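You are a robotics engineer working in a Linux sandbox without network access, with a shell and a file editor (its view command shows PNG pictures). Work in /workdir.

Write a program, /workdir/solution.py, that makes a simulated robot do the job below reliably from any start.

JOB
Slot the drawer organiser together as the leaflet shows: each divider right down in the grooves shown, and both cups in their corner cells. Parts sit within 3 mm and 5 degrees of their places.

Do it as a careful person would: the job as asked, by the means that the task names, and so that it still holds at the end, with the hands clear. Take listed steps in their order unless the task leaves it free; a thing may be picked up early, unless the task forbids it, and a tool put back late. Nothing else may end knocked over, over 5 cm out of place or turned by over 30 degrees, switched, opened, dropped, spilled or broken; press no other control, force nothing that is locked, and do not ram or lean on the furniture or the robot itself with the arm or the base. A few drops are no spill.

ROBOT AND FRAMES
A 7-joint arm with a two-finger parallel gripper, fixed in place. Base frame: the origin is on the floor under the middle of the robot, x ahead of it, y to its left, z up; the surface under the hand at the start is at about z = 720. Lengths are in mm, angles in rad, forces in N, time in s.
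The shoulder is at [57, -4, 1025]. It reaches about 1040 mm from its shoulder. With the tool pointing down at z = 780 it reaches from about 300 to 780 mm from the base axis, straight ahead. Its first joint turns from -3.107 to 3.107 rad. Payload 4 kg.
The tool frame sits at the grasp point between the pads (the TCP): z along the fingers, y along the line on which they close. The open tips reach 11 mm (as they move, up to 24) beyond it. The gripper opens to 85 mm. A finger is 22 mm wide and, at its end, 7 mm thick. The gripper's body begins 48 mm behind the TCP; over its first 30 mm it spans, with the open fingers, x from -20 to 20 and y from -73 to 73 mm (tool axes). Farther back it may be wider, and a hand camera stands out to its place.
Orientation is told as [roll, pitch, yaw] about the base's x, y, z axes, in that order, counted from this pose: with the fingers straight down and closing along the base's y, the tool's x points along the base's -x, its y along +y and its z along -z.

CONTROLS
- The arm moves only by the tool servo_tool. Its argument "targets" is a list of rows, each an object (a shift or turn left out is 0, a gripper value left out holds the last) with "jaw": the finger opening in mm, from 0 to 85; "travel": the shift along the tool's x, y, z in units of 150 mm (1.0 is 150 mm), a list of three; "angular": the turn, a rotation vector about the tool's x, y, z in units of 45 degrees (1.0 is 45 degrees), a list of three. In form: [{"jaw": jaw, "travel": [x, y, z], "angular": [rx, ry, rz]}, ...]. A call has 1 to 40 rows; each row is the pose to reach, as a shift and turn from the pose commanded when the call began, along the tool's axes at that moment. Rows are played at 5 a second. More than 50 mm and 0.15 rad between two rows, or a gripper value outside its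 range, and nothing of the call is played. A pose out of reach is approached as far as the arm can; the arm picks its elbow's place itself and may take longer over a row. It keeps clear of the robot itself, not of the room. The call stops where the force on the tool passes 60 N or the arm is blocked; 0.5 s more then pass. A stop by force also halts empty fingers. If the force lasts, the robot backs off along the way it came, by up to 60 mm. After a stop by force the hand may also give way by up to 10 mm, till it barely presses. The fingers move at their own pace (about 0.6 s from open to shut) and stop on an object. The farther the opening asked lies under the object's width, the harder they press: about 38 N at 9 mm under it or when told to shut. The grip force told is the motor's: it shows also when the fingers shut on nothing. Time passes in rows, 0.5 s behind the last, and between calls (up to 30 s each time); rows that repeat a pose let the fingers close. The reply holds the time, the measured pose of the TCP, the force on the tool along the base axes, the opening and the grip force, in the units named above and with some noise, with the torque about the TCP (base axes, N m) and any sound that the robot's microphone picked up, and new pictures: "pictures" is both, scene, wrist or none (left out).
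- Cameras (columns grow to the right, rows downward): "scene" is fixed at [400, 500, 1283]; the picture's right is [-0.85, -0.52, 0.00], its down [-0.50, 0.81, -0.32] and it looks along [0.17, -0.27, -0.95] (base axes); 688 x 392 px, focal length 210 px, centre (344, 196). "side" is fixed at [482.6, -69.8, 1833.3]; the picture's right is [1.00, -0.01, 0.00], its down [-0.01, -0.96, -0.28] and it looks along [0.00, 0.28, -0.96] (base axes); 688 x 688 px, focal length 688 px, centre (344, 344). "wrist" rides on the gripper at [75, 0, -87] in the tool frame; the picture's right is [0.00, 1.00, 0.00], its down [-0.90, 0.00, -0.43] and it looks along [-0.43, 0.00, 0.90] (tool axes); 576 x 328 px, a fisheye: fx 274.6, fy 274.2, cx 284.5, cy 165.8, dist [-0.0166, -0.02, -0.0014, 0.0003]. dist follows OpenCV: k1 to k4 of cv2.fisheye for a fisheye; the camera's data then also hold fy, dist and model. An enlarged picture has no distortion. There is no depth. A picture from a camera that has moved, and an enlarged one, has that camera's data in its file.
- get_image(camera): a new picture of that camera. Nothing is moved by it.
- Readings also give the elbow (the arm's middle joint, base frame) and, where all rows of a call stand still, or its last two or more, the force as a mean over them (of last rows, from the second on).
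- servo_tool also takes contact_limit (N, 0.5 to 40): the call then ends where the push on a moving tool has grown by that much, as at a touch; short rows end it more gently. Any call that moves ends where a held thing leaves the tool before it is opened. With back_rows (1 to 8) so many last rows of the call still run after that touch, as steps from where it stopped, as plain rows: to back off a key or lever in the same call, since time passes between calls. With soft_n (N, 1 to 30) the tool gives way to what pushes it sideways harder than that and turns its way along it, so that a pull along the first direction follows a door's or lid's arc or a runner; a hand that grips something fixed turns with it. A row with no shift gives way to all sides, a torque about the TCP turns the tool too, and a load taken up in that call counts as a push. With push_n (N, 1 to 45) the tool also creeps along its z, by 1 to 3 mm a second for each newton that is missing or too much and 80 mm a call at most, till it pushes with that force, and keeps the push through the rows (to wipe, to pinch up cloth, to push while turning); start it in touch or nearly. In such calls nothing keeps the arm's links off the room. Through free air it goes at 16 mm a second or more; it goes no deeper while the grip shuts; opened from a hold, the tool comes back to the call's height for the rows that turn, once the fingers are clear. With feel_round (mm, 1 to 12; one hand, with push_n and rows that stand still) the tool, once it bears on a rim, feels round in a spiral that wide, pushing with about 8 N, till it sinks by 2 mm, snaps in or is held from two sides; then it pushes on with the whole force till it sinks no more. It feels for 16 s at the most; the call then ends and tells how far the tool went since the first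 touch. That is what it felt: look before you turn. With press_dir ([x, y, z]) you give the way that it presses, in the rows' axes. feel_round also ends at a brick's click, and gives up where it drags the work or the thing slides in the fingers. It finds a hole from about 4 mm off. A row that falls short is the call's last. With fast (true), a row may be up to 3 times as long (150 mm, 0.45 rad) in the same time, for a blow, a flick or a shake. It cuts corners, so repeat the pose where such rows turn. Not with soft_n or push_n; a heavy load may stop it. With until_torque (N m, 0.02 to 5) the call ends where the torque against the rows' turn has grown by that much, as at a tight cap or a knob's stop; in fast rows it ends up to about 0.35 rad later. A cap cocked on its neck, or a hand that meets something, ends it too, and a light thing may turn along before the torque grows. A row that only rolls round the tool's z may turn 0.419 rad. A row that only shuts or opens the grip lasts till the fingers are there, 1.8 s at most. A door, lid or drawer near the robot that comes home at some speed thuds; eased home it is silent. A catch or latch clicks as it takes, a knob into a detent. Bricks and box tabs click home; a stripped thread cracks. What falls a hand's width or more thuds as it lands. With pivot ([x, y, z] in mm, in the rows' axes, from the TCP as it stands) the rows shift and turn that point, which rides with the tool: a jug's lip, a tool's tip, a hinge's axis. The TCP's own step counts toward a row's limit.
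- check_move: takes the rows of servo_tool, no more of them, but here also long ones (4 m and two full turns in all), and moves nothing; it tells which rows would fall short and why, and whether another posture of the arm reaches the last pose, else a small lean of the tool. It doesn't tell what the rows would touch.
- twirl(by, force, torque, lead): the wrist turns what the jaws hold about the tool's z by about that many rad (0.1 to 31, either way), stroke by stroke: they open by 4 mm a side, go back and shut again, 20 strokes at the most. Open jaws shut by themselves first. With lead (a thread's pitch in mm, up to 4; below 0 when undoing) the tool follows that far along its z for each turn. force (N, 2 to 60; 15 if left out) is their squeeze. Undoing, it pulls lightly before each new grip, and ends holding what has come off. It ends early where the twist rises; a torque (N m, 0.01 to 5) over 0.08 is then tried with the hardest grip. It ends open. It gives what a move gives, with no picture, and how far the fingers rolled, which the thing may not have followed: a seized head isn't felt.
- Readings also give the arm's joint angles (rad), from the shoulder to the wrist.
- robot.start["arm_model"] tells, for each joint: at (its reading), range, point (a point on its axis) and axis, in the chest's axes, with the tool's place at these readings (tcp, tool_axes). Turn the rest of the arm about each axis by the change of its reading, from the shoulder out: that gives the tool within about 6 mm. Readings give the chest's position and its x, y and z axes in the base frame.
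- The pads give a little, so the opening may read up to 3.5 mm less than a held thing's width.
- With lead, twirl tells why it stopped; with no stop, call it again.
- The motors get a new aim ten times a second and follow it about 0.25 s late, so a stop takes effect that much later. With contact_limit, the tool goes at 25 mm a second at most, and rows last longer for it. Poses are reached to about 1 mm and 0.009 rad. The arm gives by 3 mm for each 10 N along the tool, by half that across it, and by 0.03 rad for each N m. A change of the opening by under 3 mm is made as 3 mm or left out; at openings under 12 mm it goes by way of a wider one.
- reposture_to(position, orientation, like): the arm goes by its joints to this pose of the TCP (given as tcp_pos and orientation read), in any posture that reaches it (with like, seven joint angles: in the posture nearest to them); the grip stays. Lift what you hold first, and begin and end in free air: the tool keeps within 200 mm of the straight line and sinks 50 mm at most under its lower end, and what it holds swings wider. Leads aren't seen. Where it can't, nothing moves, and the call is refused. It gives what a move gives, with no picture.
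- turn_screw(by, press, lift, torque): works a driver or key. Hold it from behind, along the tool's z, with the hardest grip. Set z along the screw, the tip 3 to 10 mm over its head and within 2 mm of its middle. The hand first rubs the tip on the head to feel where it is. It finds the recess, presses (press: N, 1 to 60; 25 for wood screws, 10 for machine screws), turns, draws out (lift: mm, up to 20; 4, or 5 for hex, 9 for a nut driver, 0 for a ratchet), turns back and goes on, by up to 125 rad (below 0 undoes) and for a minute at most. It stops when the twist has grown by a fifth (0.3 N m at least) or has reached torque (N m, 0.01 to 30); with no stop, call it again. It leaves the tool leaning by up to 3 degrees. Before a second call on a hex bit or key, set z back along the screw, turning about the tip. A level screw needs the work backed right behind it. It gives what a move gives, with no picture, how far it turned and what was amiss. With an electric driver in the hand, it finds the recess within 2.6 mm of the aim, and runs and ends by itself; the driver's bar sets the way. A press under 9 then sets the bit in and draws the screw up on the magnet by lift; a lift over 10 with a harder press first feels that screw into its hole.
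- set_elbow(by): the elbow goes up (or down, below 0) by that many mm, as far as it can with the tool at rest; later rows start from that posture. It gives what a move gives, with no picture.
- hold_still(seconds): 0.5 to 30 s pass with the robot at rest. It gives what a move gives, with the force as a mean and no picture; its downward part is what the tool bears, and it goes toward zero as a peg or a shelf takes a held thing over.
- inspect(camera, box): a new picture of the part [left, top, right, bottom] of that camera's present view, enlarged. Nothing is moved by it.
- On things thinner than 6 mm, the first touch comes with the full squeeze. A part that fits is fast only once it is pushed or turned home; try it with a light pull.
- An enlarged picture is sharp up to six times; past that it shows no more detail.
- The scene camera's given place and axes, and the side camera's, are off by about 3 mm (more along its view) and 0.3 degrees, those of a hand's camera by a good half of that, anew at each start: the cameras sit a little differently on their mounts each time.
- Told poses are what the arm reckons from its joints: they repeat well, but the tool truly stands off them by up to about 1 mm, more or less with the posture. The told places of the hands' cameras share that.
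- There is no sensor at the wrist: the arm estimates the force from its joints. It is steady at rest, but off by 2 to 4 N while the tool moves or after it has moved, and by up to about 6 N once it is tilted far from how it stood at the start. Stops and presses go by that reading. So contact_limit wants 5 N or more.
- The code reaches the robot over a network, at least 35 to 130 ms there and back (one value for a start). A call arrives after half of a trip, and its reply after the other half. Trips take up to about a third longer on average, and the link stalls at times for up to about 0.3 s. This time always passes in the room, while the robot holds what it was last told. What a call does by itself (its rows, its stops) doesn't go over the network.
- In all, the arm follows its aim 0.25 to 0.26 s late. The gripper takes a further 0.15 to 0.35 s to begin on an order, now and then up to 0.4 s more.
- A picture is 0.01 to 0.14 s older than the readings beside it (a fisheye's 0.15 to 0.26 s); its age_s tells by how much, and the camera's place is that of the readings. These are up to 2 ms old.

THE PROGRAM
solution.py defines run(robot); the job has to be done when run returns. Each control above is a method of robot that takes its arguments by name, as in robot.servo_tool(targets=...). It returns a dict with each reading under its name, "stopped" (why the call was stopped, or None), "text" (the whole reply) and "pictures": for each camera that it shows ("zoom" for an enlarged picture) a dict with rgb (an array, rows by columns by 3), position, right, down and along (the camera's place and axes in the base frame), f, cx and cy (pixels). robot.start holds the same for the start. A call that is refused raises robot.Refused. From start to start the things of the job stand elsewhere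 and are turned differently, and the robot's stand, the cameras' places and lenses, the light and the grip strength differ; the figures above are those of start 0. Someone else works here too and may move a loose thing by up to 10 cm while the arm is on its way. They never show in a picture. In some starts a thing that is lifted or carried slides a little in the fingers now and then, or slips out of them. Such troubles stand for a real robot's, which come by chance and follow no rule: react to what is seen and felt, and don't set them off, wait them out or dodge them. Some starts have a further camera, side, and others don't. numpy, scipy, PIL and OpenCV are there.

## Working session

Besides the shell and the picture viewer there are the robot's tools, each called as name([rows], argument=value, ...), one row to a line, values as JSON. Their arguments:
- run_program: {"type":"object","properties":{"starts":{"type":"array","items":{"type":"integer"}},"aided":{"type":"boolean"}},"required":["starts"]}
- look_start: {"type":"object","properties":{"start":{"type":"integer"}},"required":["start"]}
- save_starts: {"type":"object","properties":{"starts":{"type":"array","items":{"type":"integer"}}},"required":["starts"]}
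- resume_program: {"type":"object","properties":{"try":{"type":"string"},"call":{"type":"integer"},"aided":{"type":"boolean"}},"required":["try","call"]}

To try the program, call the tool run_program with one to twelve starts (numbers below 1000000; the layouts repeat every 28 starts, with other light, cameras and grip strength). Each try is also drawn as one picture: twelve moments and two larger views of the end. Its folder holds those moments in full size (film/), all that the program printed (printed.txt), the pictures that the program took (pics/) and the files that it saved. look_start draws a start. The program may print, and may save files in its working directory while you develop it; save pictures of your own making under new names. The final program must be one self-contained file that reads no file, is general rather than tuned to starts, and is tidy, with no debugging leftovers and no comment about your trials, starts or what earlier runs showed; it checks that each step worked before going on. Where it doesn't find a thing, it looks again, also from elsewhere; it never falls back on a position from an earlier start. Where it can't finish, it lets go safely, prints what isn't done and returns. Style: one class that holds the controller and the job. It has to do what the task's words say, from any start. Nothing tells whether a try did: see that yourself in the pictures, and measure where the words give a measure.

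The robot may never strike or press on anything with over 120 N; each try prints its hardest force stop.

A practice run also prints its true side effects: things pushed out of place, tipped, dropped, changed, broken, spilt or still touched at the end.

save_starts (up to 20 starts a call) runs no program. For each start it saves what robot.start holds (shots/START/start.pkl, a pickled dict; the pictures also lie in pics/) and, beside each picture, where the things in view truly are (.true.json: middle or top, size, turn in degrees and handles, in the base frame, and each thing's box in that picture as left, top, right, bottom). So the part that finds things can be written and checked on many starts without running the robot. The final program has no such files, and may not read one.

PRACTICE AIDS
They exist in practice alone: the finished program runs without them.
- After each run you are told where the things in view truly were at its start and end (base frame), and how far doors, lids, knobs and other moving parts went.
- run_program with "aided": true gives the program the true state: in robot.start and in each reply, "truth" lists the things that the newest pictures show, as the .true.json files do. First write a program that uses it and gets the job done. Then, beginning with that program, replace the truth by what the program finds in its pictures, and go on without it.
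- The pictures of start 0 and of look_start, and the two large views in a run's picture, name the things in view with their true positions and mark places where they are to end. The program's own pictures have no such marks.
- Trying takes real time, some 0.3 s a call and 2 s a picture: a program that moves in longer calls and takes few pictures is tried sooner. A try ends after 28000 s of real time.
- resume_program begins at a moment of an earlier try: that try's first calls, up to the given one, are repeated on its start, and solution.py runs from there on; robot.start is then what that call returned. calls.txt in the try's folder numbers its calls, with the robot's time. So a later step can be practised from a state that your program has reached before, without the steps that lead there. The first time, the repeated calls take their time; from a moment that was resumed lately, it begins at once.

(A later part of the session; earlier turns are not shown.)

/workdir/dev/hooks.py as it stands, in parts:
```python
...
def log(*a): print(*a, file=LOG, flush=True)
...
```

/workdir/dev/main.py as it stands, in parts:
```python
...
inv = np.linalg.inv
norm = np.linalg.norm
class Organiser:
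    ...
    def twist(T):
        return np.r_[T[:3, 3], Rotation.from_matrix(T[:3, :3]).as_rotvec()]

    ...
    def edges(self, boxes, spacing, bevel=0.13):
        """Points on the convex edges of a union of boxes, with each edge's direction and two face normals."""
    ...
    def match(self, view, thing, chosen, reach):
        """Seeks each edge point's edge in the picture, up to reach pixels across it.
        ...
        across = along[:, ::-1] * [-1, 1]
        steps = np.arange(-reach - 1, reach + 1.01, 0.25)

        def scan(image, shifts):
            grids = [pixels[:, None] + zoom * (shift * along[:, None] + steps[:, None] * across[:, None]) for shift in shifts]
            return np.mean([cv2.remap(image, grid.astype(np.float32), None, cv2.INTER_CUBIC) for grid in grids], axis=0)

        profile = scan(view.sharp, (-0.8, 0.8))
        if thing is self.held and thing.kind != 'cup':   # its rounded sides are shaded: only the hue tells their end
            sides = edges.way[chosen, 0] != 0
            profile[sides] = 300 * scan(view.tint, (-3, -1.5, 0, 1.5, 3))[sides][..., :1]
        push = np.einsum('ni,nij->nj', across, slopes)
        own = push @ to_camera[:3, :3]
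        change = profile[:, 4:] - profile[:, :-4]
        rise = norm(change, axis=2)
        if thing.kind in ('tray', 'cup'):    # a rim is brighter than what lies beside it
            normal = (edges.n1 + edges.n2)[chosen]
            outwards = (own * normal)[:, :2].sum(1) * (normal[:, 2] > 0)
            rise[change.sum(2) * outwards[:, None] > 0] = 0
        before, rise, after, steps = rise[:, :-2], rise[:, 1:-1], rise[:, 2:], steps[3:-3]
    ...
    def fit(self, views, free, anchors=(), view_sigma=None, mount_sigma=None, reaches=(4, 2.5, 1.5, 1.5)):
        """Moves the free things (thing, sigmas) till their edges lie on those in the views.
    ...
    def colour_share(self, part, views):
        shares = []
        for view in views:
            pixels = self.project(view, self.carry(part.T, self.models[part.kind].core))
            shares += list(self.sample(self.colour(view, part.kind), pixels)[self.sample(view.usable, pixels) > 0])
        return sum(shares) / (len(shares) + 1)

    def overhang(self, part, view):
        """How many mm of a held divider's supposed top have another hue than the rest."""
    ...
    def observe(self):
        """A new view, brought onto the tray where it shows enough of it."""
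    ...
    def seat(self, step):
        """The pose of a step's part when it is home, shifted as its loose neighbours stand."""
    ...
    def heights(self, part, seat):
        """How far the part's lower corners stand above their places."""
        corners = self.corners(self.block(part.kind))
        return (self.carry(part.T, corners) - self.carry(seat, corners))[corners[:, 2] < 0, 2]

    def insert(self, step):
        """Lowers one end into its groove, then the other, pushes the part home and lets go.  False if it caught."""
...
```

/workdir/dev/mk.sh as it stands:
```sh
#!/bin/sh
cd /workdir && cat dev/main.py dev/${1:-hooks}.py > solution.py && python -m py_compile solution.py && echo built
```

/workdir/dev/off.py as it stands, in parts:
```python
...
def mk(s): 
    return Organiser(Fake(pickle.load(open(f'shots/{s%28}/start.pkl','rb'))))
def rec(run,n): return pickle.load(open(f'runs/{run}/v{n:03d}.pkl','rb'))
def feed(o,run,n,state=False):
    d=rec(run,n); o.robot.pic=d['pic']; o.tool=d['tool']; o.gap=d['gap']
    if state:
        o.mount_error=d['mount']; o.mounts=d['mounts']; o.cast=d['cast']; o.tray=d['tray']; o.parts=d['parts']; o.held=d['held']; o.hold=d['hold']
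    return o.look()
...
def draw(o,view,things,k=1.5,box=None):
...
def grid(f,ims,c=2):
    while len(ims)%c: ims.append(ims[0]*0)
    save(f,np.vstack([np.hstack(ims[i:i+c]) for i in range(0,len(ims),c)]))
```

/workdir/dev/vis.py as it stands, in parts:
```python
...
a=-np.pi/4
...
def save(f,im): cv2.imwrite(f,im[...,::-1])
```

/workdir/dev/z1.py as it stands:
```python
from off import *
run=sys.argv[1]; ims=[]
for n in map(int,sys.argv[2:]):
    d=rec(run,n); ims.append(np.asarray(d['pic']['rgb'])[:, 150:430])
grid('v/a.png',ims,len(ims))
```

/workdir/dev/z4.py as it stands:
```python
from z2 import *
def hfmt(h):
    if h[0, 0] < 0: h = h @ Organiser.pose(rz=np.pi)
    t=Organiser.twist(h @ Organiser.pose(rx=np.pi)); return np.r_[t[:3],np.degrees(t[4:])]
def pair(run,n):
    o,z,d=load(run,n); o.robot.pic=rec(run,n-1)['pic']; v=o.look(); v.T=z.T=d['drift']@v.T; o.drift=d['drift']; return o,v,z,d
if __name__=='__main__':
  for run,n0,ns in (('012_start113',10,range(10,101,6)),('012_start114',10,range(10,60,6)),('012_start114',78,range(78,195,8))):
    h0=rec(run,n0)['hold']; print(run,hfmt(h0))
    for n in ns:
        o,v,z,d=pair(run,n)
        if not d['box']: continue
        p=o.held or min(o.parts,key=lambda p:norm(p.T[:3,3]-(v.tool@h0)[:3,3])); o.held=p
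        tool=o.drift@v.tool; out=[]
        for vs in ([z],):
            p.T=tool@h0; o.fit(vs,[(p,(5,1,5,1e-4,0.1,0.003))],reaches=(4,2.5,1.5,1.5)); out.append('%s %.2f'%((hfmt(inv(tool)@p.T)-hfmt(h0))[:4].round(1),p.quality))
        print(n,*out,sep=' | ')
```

```bash
cd /workdir; export OMP_NUM_THREADS=1 OPENBLAS_NUM_THREADS=1
python - <<'EOF'
import sys; sys.path.insert(0,'dev')
from off import *
ims=[np.asarray(rec(r,n)['pic']['rgb'])[230:, 190:390] for r,n in (('014_start123',50),('014_start123',52),('014_start123',56),('014_start134',46),('014_start121',62),('014_start121',10))]
grid('v/a.png',ims,6)
EOF
grep -B6 "SLID 52" runs/014_start123/log.txt | cut -c1-150; grep -B4 "FORGET" runs/014_start122/log.txt runs/014_start134/log.txt runs/014_start118/log.txt -h | cut -c1-150;  grep -B4 -A32 "STOP 91" runs/014_start128/log.txt | grep -v "play\|hold " | cut -c1-150
```

```text
    play 166 11 {'contact_limit': 10} stop: None F [0.1, -1.2, 3.8] gap 18.8 err [0.3 0.4 0.4 | 0.0 0.0 0.05] q 
  picked True 6.0 [4.7 0.0 6.2 | -0.0 -16.0 0.00]
insert ('short', -60, 0, 1.5707963267948966) call 168
  view 51 call 171 tool [-58.9 -1.2 76.8 | 5.9 5.9 -89.84] trayq 0.91/832 drift [-0.7 -0.3 -0.2 | -0.0 -0.0 0.01]
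    refine short True q 0.79/32 col 0.90 [-58.7 2.3 70.7 | -10.2 10.2 89.56] [3.3 0.5 6.7 | -0.0 -20.5 0.03]
    hold False change [-1.3 -0.5 -0.9 | -0.0 4.5 -0.03] now [3.3 0.5 6.7 | -0.0 -20.5 0.03]
SLID 52 [3.3 0.5 6.7 | -0.0 -20.5 0.03]
    play 179 3 {} stop: None F [-0.5, 0.3, -0.2] gap 16.0 err [0.8 -0.4 -3.4 | 0.0 0.2 -0.07] q [ 0.6  0.9 -0.4  1.5  0.4  0.8 -0.4]
    play 180 7 {} stop: None F [0.2, 0.0, 2.0] gap 16.0 err [-0.4 -0.2 3.3 | -0.1 0.1 0.06] q [ 0.6  0.8 -0.4  1.5  0.4  0.9 -0.3]
  view 55 call 183 tool [-105.4 -0.1 100.2 | 0.1 -0.0 -89.96] trayq 0.84/1091 drift [-0.5 -0.4 0.2 | 0.0 -0.1 0.01]
    refine short False q 0.46/67 col 0.96 [-60.6 1.2 -0.7 | 0.1 -0.1 90.07] 
FORGET short [-60.6 1.2 -0.7 | 0.1 -0.1 90.07] view 55 call 183
--
    play 220 3 {} stop: None F [0.1, -0.3, 0.6] gap 15.9 err [0.3 0.6 -3.3 | -0.1 0.1 0.06] q [ 1.   0.9  0.3  1.4 -0.3  0.9  0.2]
    play 221 7 {} stop: None F [-1.3, -1.7, -0.9] gap 15.9 err [0.6 -0.2 3.5 | 0.0 0.0 -0.00] q [ 1.   0.8  0.3  1.3 -0.3  1.   0.2]
  view 65 call 224 tool [-105.3 0.3 99.2 | 0.2 0.1 -90.13] trayq 0.77/997 drift [-0.4 -0.3 -0.6 | 0.0 -0.1 0.01]
    refine short False q 0.42/66 col 0.96 [-59.6 0.4 -0.7 | 0.0 -0.2 89.94] 
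FORGET short [-59.6 0.4 -0.7 | 0.0 -0.2 89.94] view 65 call 224
--
pick ('cup', 143.1, -66, 0) call 227
  view 67 call 229 tool [433.3 77.2 42.5 | 33.0 37.6 -117.33] trayq 0.00/0 drift [0.0 -0.0 0.0 | -0.0 -0.0 0.00]
    refine cup True q 0.82/180 col 0.95 [429.9 91.5 1.0 | -10.8 13.0 -98.18] 
    play 231 13 {'contact_limit': 10} stop: None F [-0.4, -2.7, 0.7] gap 82.4 err [0.6 -0.3 0.4 | 0.2 0.0 0.19] q 
FORGET cup [429.2 90.9 1.1 | -13.7 11.9 -117.40] view 67 call 232
  picked True 8.0 [-12.5 0.0 2.9 | -0.0 -0.2 0.00]
insert ('cross', 50.2, 0, 1.5707963267948966) call 90
STOP 91 stopped in row 4: the held thing left the tool; the commanded pose is now the measured one
NOINSERT ('cross', 50.2, 0) view 26 call 91
FORGET cross [227.9 -0.7 62.4 | 0.1 0.1 90.15] view 26 call 91
pick ('cross', 50.2, 0, 1.5707963267948966) call 91
  view 27 call 93 tool [-228.9 10.4 39.9 | 0.2 0.3 -89.87] trayq 0.65/635 drift [1.0 -0.0 -0.5 | -0.0 0.0 -0.03]
    refine cross True q 0.98/358 col 0.87 [-227.6 0.4 -5.3 | 0.1 0.1 89.85] 
  picked True 8.0 [-12.2 0.0 3.0 | -0.0 0.4 -0.00]
insert ('cross', 50.2, 0, 1.5707963267948966) call 97
  view 28 call 100 tool [49.6 12.8 75.0 | -3.1 -2.7 -90.06] trayq 0.88/863 drift [0.8 0.3 0.5 | -0.0 0.0 0.01]
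    refine cross True q 0.95/110 col 0.86 [50.6 0.9 74.1 | -1.8 2.2 89.87] [-12.5 0.7 1.1 | 0.0 1.1 0.02]
  view 30 call 103 tool [48.5 12.8 52.9 | -3.1 -3.1 -90.09] trayq 0.88/751 drift [1.0 0.4 0.4 | -0.0 -0.0 -0.02]
    refine cross True q 0.85/112 col 0.88 [49.7 1.1 51.8 | -2.2 2.1 89.95] [-12.5 0.8 1.5 | 0.0 1.3 -0.07]
    home True [-1.08 -1.15 -1.11 -1.17] seat [50.0 -0.1 -0.0 | -0.0 0.0 90.00]
  view 32 call 112 tool [4.8 0.2 100.4 | -0.2 -0.3 -90.04] trayq 0.87/1023 drift [0.7 0.3 0.4 | -0.0 0.0 -0.00]
    refine cross True q 0.88/350 col 0.92 [50.0 0.9 -0.4 | -1.1 0.5 89.77] 
  seated True [ 1.3  -1.97  1.25 -2.02]
pick ('cross', 112.1, 0, 1.5707963267948966) call 112
  view 33 call 114 tool [178.5 -0.7 168.9 | -0.1 0.2 -90.09] trayq 0.82/1270 drift [0.5 0.7 -0.2 | 0.0 0.0 -0.03]
  view 34 call 116 tool [278.0 -1.3 170.3 | -0.1 0.2 -90.09] trayq 0.86/1339 drift [0.2 0.5 0.3 | -0.0 0.0 -0.01]
    refine cross True q 0.93/940 col 0.89 [228.8 -0.0 -4.8 | -0.0 0.4 -89.93] 
    refine cross True q 0.93/940 col 0.89 [228.8 -0.0 -4.8 | -0.0 0.4 -89.93] 
    refine cross True q 0.93/940 col 0.84 [228.8 -0.0 -4.8 | 0.4 0.0 90.07] 
    refine cross True q 0.93/940 col 0.84 [228.8 -0.0 -4.8 | 0.4 0.0 90.07] 
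    refine cross True q 0.93/940 col 0.84 [228.8 -0.0 -4.8 | 0.4 0.0 90.07] 
    refine cross True q 0.92/940 col 0.84 [228.8 -0.0 -4.8 | 0.4 0.0 90.07] 
    refine cross True q 0.93/940 col 0.89 [228.8 -0.0 -4.8 | -0.0 0.4 -89.93] 
    refine cross True q 0.93/940 col 0.84 [228.8 -0.0 -4.8 | 0.4 0.0 90.07] 
seek cross [227.93  -0.69] ('[228.8 -0.0 -4.8 | -0.0 0.4 -89.93]', np.float64(0.93))Traceback (most recent call last):
  File "<stdin>", line 4, in <module>
  File "/workdir/dev/off.py", line 32, in grid
    save(f,np.vstack([np.hstack(ims[i:i+c]) for i in range(0,len(ims),c)]))
                      ~~~~~~~~~^^^^^^^^^^^^
    return _nx.concatenate(arrs, 1, dtype=dtype, casting=casting)
           ~~~~~~~~~~~~~~~^^^^^^^^^^^^^^^^^^^^^^^^^^^^^^^^^^^^^^^
ValueError: all the input array dimensions except for the concatenation axis must match exactly, but along dimension 0, the array at index 0 has size 98 and the array at index 1 has size 346
```

View /workdir/v/a.png

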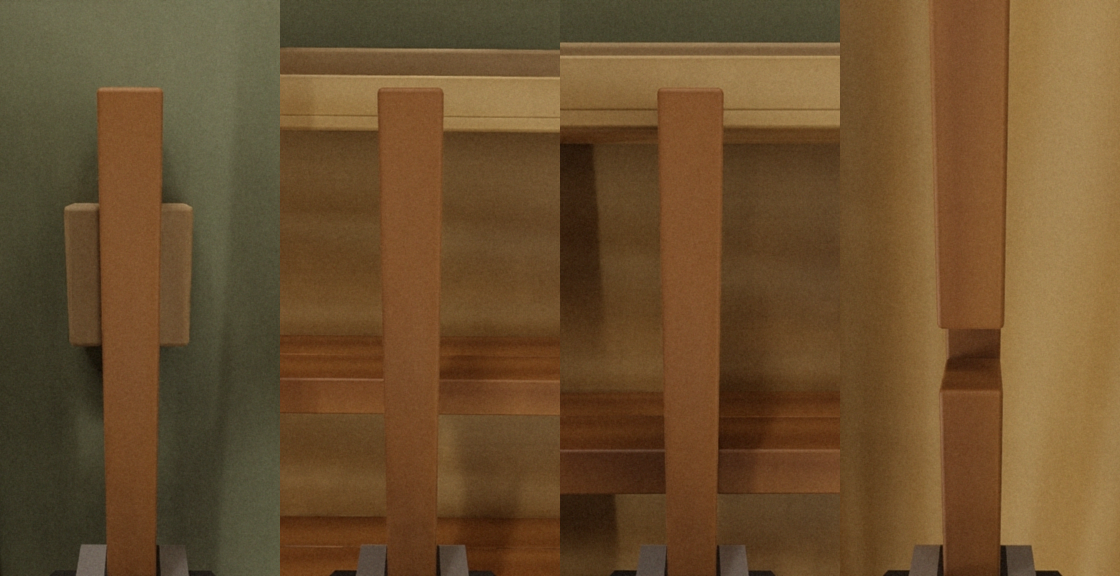

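```bash
cd /workdir; export OMP_NUM_THREADS=1 OPENBLAS_NUM_THREADS=1; python - <<'EOF'
import sys; sys.path.insert(0,'dev')
from off import *
ims=[np.asarray(rec(r,n)['pic']['rgb'])[230:, 190:390] for r,n in (('014_start123',52),('014_start123',54),('014_start123',56),('014_start134',46),('014_start121',62),('014_start121',10))]
a=np.hstack(ims)
o=mk(122); feed(o,'014_start122',55,True); v=o.observe(); b=draw(o,v,o.parts,2,(160,60,460,328))
o=mk(118); feed(o,'014_start118',67,True); v=o.observe(); c=draw(o,v,o.parts,2,(140,60,440,328))
save('v/a.png',np.vstack([a,np.hstack([b,c])]))
EOF
```

```text
(no output)
```

View /workdir/v/a.png

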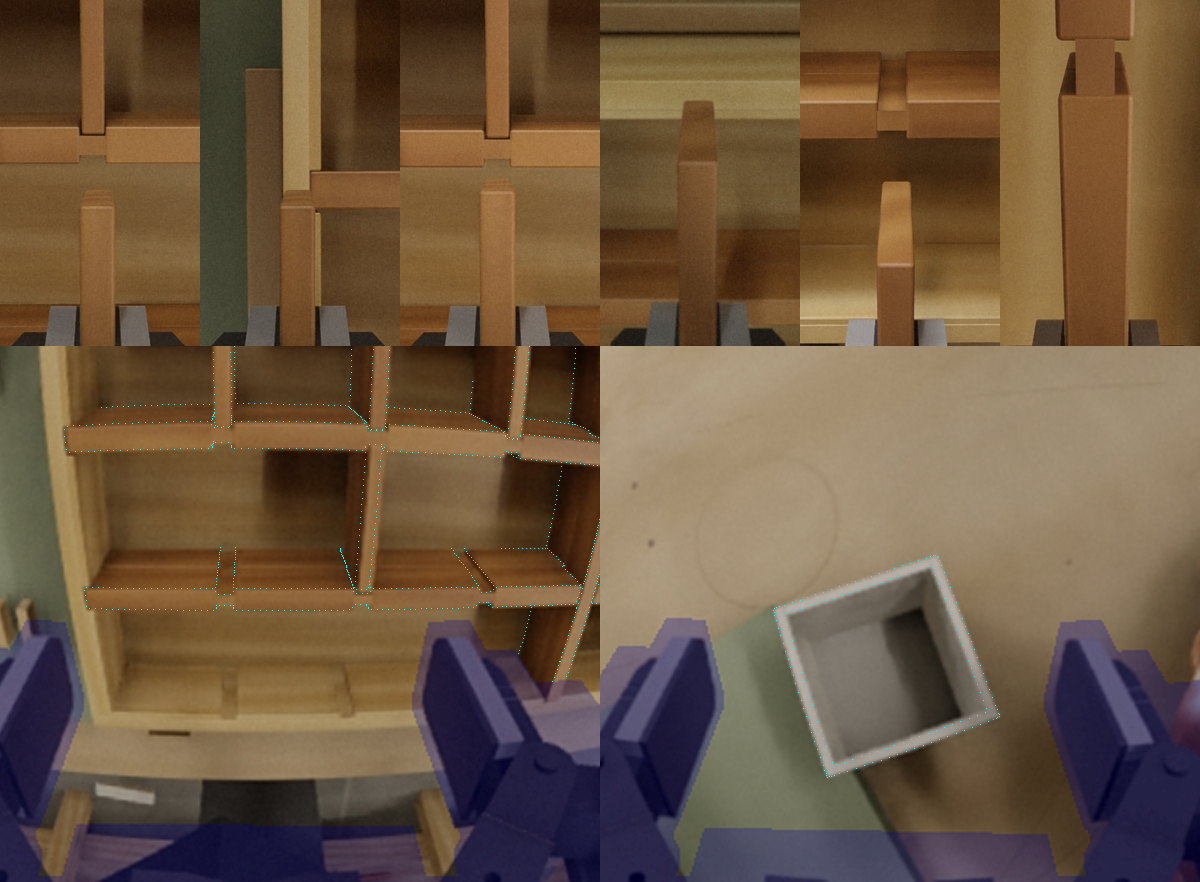

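```bash
cd /workdir; export OMP_NUM_THREADS=1 OPENBLAS_NUM_THREADS=1; python - <<'EOF'
s=open('dev/main.py').read()
def rep(a,b):
    global s
    assert s.count(a)==1,a
    s=s.replace(a,b)
rep('''        if thing is self.held and thing.kind != 'cup':   # its rounded sides are shaded: only the hue tells their end
            sides = edges.way[chosen, 0] != 0
            profile[sides] = 300 * scan(view.tint, (-3, -1.5, 0, 1.5, 3))[sides][..., :1]
''','''        if zoom > 2:                         # rounded edges are shaded; the hue changes right at the outline
            profile = np.dstack([profile, 300 * scan(view.tint, (-2, -1, 0, 1, 2))[..., 0]])
''')
open('dev/main.py','w').write(s)
EOF
cat > dev/z5.py <<'EOF'
from z4 import *
import re
for run in sys.argv[1:]:
    N=len(glob.glob(f'runs/{run}/v*.pkl')); out=[]; last=None
    for n in range(8,N+1):
        d=rec(run,n)
        if not d['box']: continue
        o,v,z,d=pair(run,n); p=o.held; tool=o.drift@v.tool; b=p.T=tool@o.hold
        o.fit([z],[(p,(2,0.7,1e-3,1e-5,1e-5,0.003))]); c=o.twist(inv(b)@p.T)
        out.append('%d%s %.0f%+.1f'%(n,p.kind[0],p.quality*100,c[0]*np.sign(o.hold[0,0]))+('!%d'%o.overhang(p,z) if o.overhang(p,z) else ''))
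    print(run,' '.join(out))
EOF
(python dev/z5.py 013_start113 013_start114 014_start121 014_start118 > /tmp/o0 2>&1 &  python dev/z5.py 014_start123 014_start128 014_start134 014_start122 > /tmp/o1 2>&1; wait); cat /tmp/o0 /tmp/o1
```

```text
013_start113 10l 100-0.1 12l 97+0.0 16l 90-0.4 18l 96-0.0 22c 84+0.0 24c 90-0.0 28c 79-0.0 30c 94+0.0 34s 100-0.3 36s 100-0.0 40s 100-0.3 42s 100-0.0 46s 100+0.1 48s 100-0.0 52s 100-0.4 54s 99-0.0 58s 100-0.6 60s 100-0.1
013_start114 10l 94-1.2 12l 93-0.0 16l 83-0.5 18l 81+0.0 20l 84-0.0 22l 76+0.2 24l 82-0.0 28c 89-0.4 30c 93-0.0 34c 87-0.2 36c 88-0.0 38c 50-0.4 40c 93+0.5 42c 99+0.0 46s 99+0.1 48s 100+0.0 52s 100-0.7 54s 100-0.1 58s 100+0.2 60s 95+0.0 64s 100-0.9 66s 100-0.0 70s 100-0.1 72s 100-0.0
014_start121 10l 64-0.7 12l 89-0.2 14l 78-0.1 16l 79+0.0 20l 87-0.4 22l 87+0.0 26c 82+0.8!2 28c 88-0.0 32c 88-1.1 34c 87-0.0 38s 92-0.9 40s 97+0.0 44s 100+0.5 46s 100+0.0 50s 100-0.4 52s 100+0.0 56s 92-0.8 58s 92-0.0 62s 97+1.4 64s 100-0.0 66s 100-0.0 68s 100+0.0
014_start118 10l 92-0.6 12l 92-0.0 16l 86-0.8 18l 86+0.0 22c 80-0.0 24c 88-0.0 28c 83-0.1 30c 91+0.0 34s 99-0.2 36s 100-0.0 40s 99-0.4 42s 99-0.0 46s 100-1.0 48s 100-0.0 52s 99-0.7 54s 99-0.0 58s 100-0.6 60s 100-0.0
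014_start123 10l 96-0.5 12l 98-0.0 16l 88-0.5 18l 91-0.0 22c 99-0.2 24c 95+0.1 28c 92+0.4 30c 92+0.0 34s 99-0.0 36s 100-0.1 40s 99-0.6 42s 100-0.0 46s 100-0.1 48s 100-0.1 52s 93-0.6 54s 85+0.1 56s 92+1.2 58s 90-0.0 60s 82+0.8 62s 89+0.7!1 64s 78+0.1 66s 90+0.5 68s 85+0.7!2 70s 63+0.1 72s 47-0.1 74s 66-1.0!1 76s 90+0.5 78s 60-1.1 80s 85+0.5 82s 71+0.1 84s 90+1.0
014_start128 10l 80-0.8 12l 78-0.0 16l 97-0.6 18l 30+0.2 20l 52+0.1 22l 42+1.8 24l 98-0.0 29c 87+0.1 31c 84+0.0!1 37c 97+0.0 39c 97-0.0 43s 100-0.2 45s 100-0.0 49s 60+1.4 51s 89+1.3 53s 95+0.7 55s 100-1.4 57s 100-0.0 61s 99+0.2 63s 100-0.0 67s 96+1.2 69s 100-0.0 73s 100-0.3 75s 100-0.0
014_start134 10l 96-0.5 12l 88-0.1 16l 90-0.5 18l 83-0.0 22c 94+0.1 24c 93-0.4 28c 93+0.5 30c 88-0.5 34s 100-0.2 36s 100-0.0 40s 100-0.7 42s 100+0.0 44s 68-0.3 46s 62+0.9 48s 93+2.1 50s 99+0.3 52s 99-0.0 56s 100-0.2 58s 100-0.0 62s 100-0.4 64s 100+0.0 68s 100-0.3 70s 95-0.0 72s 71-0.8 74s 100+2.0 76s 95+0.0 78s 43+1.5 80s 70+0.9 82s 58-0.1 84s 77-0.6 86s 55+0.4 88s 56+0.0 90s 69+0.2!1 92s 74+0.3 94s 81+0.1 96s 90+1.3 98s 76-0.2
014_start122 10l 92-0.2 12l 90-0.0 16l 89-0.6 18l 88-0.1 22c 85-1.0 24c 93-0.0 28c 88-0.8 30c 84+0.0 34s 100-1.0 36s 100-0.0 40s 97-0.7 42s 99-0.1 46s 100-0.2 48s 100-0.1 52s 99-0.7 54s 99+0.0 58s 90-1.4 60s 97-0.0 62s 64-2.0 64s 55-0.1 66s 55-0.2 68s 66-0.0 70s 69+0.2 72s 55+0.6 74s 59-0.0 76s 61+1.0 78s 66-0.4 80s 51-1.0 82s 25+0.0 84s 51-0.1 86s 45+1.0 88s 38-0.1 90s 29-4.0 92s 32+2.6!22 94s 49-2.3!4 96s 74-0.6 98s 42-2.1 100s 87-0.2 102s 71+0.5 104s 69+0.3 106s 79+0.9
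```

```bash
cd /workdir; export OMP_NUM_THREADS=1 OPENBLAS_NUM_THREADS=1; cat > dev/z6.py <<'EOF'
from z4 import *
import re
for run in sys.argv[1:]:
    L=open(f'runs/{run}/log.txt').read().split('\n'); out=[]; emp=[]
    for i,l in enumerate(L):
        if l.startswith('insert'): step=eval(l[7:l.index(' call')])
        m=re.match(r'  view (\d+)',l)
        if m: n=int(m[1])
        if l.startswith('  seated'):
            s=int(run.split('start')[1]); o=mk(s); feed(o,run,n,True); v=o.observe(); seat=o.seat(step)
            p=min(o.parts,key=lambda p:norm(p.T[:3,3]-seat[:3,3])); sg=(0.7,0.5,2,0.005,0.02,0.005)
            p.T=seat; o.fit([v],[(p,sg)]); out.append('%s %.0f/%.0f h%.1f'%(p.kind[0],p.quality*100,o.colour_share(p,[v])*100,np.abs(o.heights(p,seat)).max()))
            k=o.PLAN.index(step)
            for st in o.PLAN[k+1:k+2]:
                q=Record(kind=st[0],T=o.seat(st),step=None); o.fit([v],[(q,sg)]); emp.append('%s %.0f/%.0f'%(q.kind[0],q.quality*100,o.colour_share(q,[v])*100))
    print(run,' '.join(out)); print('   empty',' '.join(emp))
EOF
(python dev/z6.py 013_start113 013_start114 014_start121 014_start118 > /tmp/o0 2>&1 &  python dev/z6.py 014_start123 014_start128 014_start134 014_start122 > /tmp/o1 2>&1; wait); cat /tmp/o0 /tmp/o1; grep -B12 "NOINSERT ('short', -60, 66" runs/014_start134/log.txt | head -13 | cut -c1-150; grep -B7 -A12 "NOINSERT ('cup" runs/014_start121/log.txt | cut -c1-150
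```

```text
013_start113 l 74/96 h1.5 l 82/96 h0.7 c 89/96 h1.2 c 96/96 h1.0 s 93/96 h0.6 s 93/96 h0.9 s 90/96 h0.4 s 75/96 h1.3 s 72/96 h0.6 c 85/95 h1.3 c 88/95 h1.9
   empty l 14/0 c 25/40 c 42/51 s 41/83 s 53/43 s 52/61 s 46/60 s 44/50 c 71/0 c 41/0
013_start114 l 64/96 h1.1 l 77/96 h0.6 c 77/96 h1.4 c 79/96 h1.1 s 76/96 h0.6 s 81/96 h0.8 s 79/96 h0.2 s 81/96 h0.3 s 87/96 h0.4 c 68/95 h1.5
   empty l 12/0 c 22/60 c 42/72 s 50/87 s 55/66 s 58/87 s 27/87 s 47/70 c 72/0 c 30/0
014_start121 l 68/96 h1.0 l 72/96 h0.6 c 88/96 h0.4 c 89/96 h0.9 s 81/96 h0.6 s 91/96 h1.2 s 75/96 h0.7 s 85/96 h0.6 s 85/96 h0.4 c 96/95 h0.4 c 84/95 h0.9
   empty l 10/0 c 24/91 c 26/94 s 45/95 s 45/85 s 44/89 s 47/96 s 35/60 c 80/0 c 39/0
014_start118 l 69/96 h0.4 l 77/96 h0.5 c 83/96 h1.2 c 85/96 h1.1 s 90/96 h0.4 s 84/96 h0.6 s 92/96 h0.3 s 67/96 h1.5 s 76/96 h1.3 c 74/95 h1.0 c 80/95 h1.4
   empty l 7/0 c 23/41 c 39/57 s 41/87 s 47/49 s 45/64 s 38/68 s 57/51 c 11/0 c 32/0
014_start123 l 69/96 h1.3 l 74/96 h0.7 c 87/96 h1.3 c 85/96 h1.0 s 90/96 h1.4 s 86/96 h0.7 s 83/96 h0.5
   empty l 13/0 c 31/47 c 45/47 s 45/83 s 51/40 s 50/60 s 32/70
014_start128 l 70/91 h0.3 l 77/95 h0.3 c 89/92 h1.0 c 90/91 h1.1 s 90/95 h0.4 s 83/96 h0.7 s 87/88 h0.3 s 94/94 h0.9 s 83/96 h0.1 c 86/95 h1.2 c 89/95 h1.6
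   empty l 9/0 c 28/22 c 40/41 s 47/56 s 49/12 s 47/33 s 54/45 s 68/16 c 96/0 c 35/0
014_start134 l 63/96 h0.3 l 61/96 h0.6 c 76/96 h0.8 c 87/96 h1.4 s 75/96 h0.8 s 79/96 h0.3 s 75/96 h1.0 s 73/96 h1.1
   empty l 12/0 c 26/36 c 36/54 s 43/81 s 55/41 s 53/56 s 40/69 s 57/45
014_start122 l 70/96 h0.2 l 77/96 h0.3 c 83/96 h1.5 c 85/96 h0.8 s 93/96 h1.3 s 81/96 h0.5 s 82/96 h1.5 s 83/96 h2.2
   empty l 11/0 c 21/38 c 41/54 s 43/85 s 48/45 s 50/61 s 21/66 s 56/48
  view 41 call 133 tool [-60.4 72.8 51.8 | -7.1 -6.9 -90.08] trayq 0.77/991 drift [0.2 -0.6 0.2 | 0.0 -0.0 -0.03]
    refine short True q 0.92/46 col 0.90 [-60.2 71.9 48.9 | -6.8 6.9 89.56] [-0.7 0.8 2.8 | 0.0 0.2 -0.00]
    hold True change [-0.0 0.0 0.0 | 0.0 -0.0 0.00] now [-0.9 0.8 3.3 | -0.0 0.1 -0.00]
    play 136 45 {'contact_limit': 25} stop: None F [-4.0, -5.8, 10.4] gap 6.1 err [-0.7 -0.2 -7.6 | 0.3 0.2 0.12] q 
    play 137 9 {'contact_limit': 12} stop: stopped in row 6: the force on the tool  F [-1.3, -2.9, 4.4] gap 6.1 err [-0.6 0.1 -30.9 | 0.3 -0.1 -0.11] 
    play 138 10 {'contact_limit': 25} stop: None F [-2.9, -3.0, 3.8] gap 6.1 err [1.9 -0.1 -1.5 | 0.0 0.4 -0.11] q 
    play 139 8 {'contact_limit': 12} stop: stopped in row 5: the force on the tool  F [-0.1, -0.6, -1.4] gap 6.1 err [1.5 -0.1 -27.7 | -0.1 0.7 -0.11]
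    play 140 10 {'contact_limit': 25} stop: None F [0.1, -0.2, 0.7] gap 6.1 err [0.3 0.4 -0.4 | 0.0 -0.5 0.40] q 
    play 141 7 {'contact_limit': 12} stop: stopped in row 4: the force on the tool  F [0.7, 0.9, 3.2] gap 6.1 err [1.0 0.4 -25.3 | 0.0 -0.5 0.29] q 
    play 142 10 {'contact_limit': 25} stop: None F [3.7, 1.7, 1.8] gap 6.1 err [0.4 0.4 -0.7 | -0.1 0.3 -0.17] q 
    home False [20.91 21.17 20.9  21.16] seat [-60.1 66.5 0.0 | -0.0 0.0 90.00]
    play 143 9 {} stop: None F [1.5, 0.6, 0.9] gap 6.1 err [-1.4 -0.3 1.4 | -0.0 -0.1 0.06] q [ 1.   1.   0.4  1.  -0.3  1.2  0.2]
NOINSERT ('short', -60, 66.2) view 42 call 143
    play 249 10 {'contact_limit': 25} stop: None F [0.9, -0.8, 2.4] gap 51.6 err [0.2 0.0 -1.3 | -0.2 -0.2 0.12] q 
    play 250 3 {'contact_limit': 12} stop: stopped in row 3: the force on the tool  F [0.0, 0.7, 0.3] gap 51.6 err [1.1 0.6 -10.9 | -0.1 -0.3 -0.11] q
    play 251 10 {'contact_limit': 25} stop: None F [0.7, -1.1, 2.3] gap 51.6 err [-0.1 -0.3 -0.9 | -0.0 -0.2 -0.11] q 
    play 252 3 {'contact_limit': 12} stop: stopped in row 3: the force on the tool  F [-1.0, -1.0, -0.3] gap 51.6 err [1.0 0.2 -10.6 | 0.2 0.2 -0.16] 
    play 253 10 {'contact_limit': 25} stop: None F [-0.7, -1.1, 2.2] gap 51.6 err [-0.2 0.6 -1.2 | -0.2 -0.3 0.29] q 
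    home False [7.04 6.8  6.86 6.61] seat [142.8 66.4 14.0 | -0.0 0.0 90.00]
    play 254 12 {} stop: None F [1.5, -0.2, -4.3] gap 51.6 err [-0.7 -0.2 1.5 | 0.0 -0.2 -0.00] q [ 0.1  0.9 -0.5  1.3  0.4  1.   0.2]
NOINSERT ('cup', 143.1, 66) view 72 call 254
insert ('cup', 143.1, 66, 0) call 254
  view 73 call 256 tool [141.8 73.3 94.2 | -2.6 -3.1 -89.46] trayq 0.79/988 drift [-0.3 -0.6 -0.5 | -0.0 -0.1 0.03]
    refine cup True q 0.87/262 col 0.93 [141.7 72.6 78.5 | -6.7 6.4 90.11] [0.6 0.4 16.3 | 0.1 -4.7 0.17]
    hold True change [0.6 -0.1 -6.0 | -0.2 0.6 0.05] now [0.6 0.4 16.3 | 0.1 -4.7 0.17]
  view 74 call 258 tool [143.4 74.1 77.9 | -2.3 -2.5 -89.83] trayq 0.82/972 drift [-0.3 -0.5 -0.1 | 0.0 -0.0 0.02]
    refine cup True q 0.86/279 col 0.93 [143.2 73.4 61.7 | -6.1 6.1 89.75] [0.5 0.4 16.4 | 0.1 -4.7 0.22]
    hold True change [-0.0 0.1 -0.1 | -0.1 -0.0 -0.05] now [0.5 0.4 16.4 | 0.1 -4.7 0.22]
    play 260 45 {'contact_limit': 25} stop: None F [0.6, 0.1, -0.7] gap 51.6 err [-0.9 -0.1 0.1 | 0.2 -0.3 0.14] q 
    play 261 9 {'contact_limit': 12} stop: None F [0.2, -1.6, 6.5] gap 51.6 err [0.1 0.3 -3.9 | -0.0 -0.1 0.20] q 
    home True [-0.08 -0.18 -0.1  -0.2 ] seat [142.8 66.3 14.0 | -0.0 0.0 90.00]
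    play 262 3 {} stop: None F [1.2, -0.8, -1.0] gap 62.3 err [-0.1 0.3 -4.1 | -0.0 0.1 0.14] q [ 0.1  0.9 -0.4  1.4  0.4  0.9  0.2]
    play 263 4 {} stop: None F [2.9, 0.3, -3.7] gap 62.3 err [-0.4 -0.2 4.3 | 0.0 0.0 -0.06] q [ 0.1  0.9 -0.4  1.3  0.4  0.9  0.2]
```

```bash
cd /workdir; wc -l dev/main.py dev/hooks.py; cat dev/mk.sh
```

```text
  994 dev/main.py
   79 dev/hooks.py
 1073 total
#!/bin/sh
cd /workdir && cat dev/main.py dev/${1:-hooks}.py > solution.py && python -m py_compile solution.py && echo built
```

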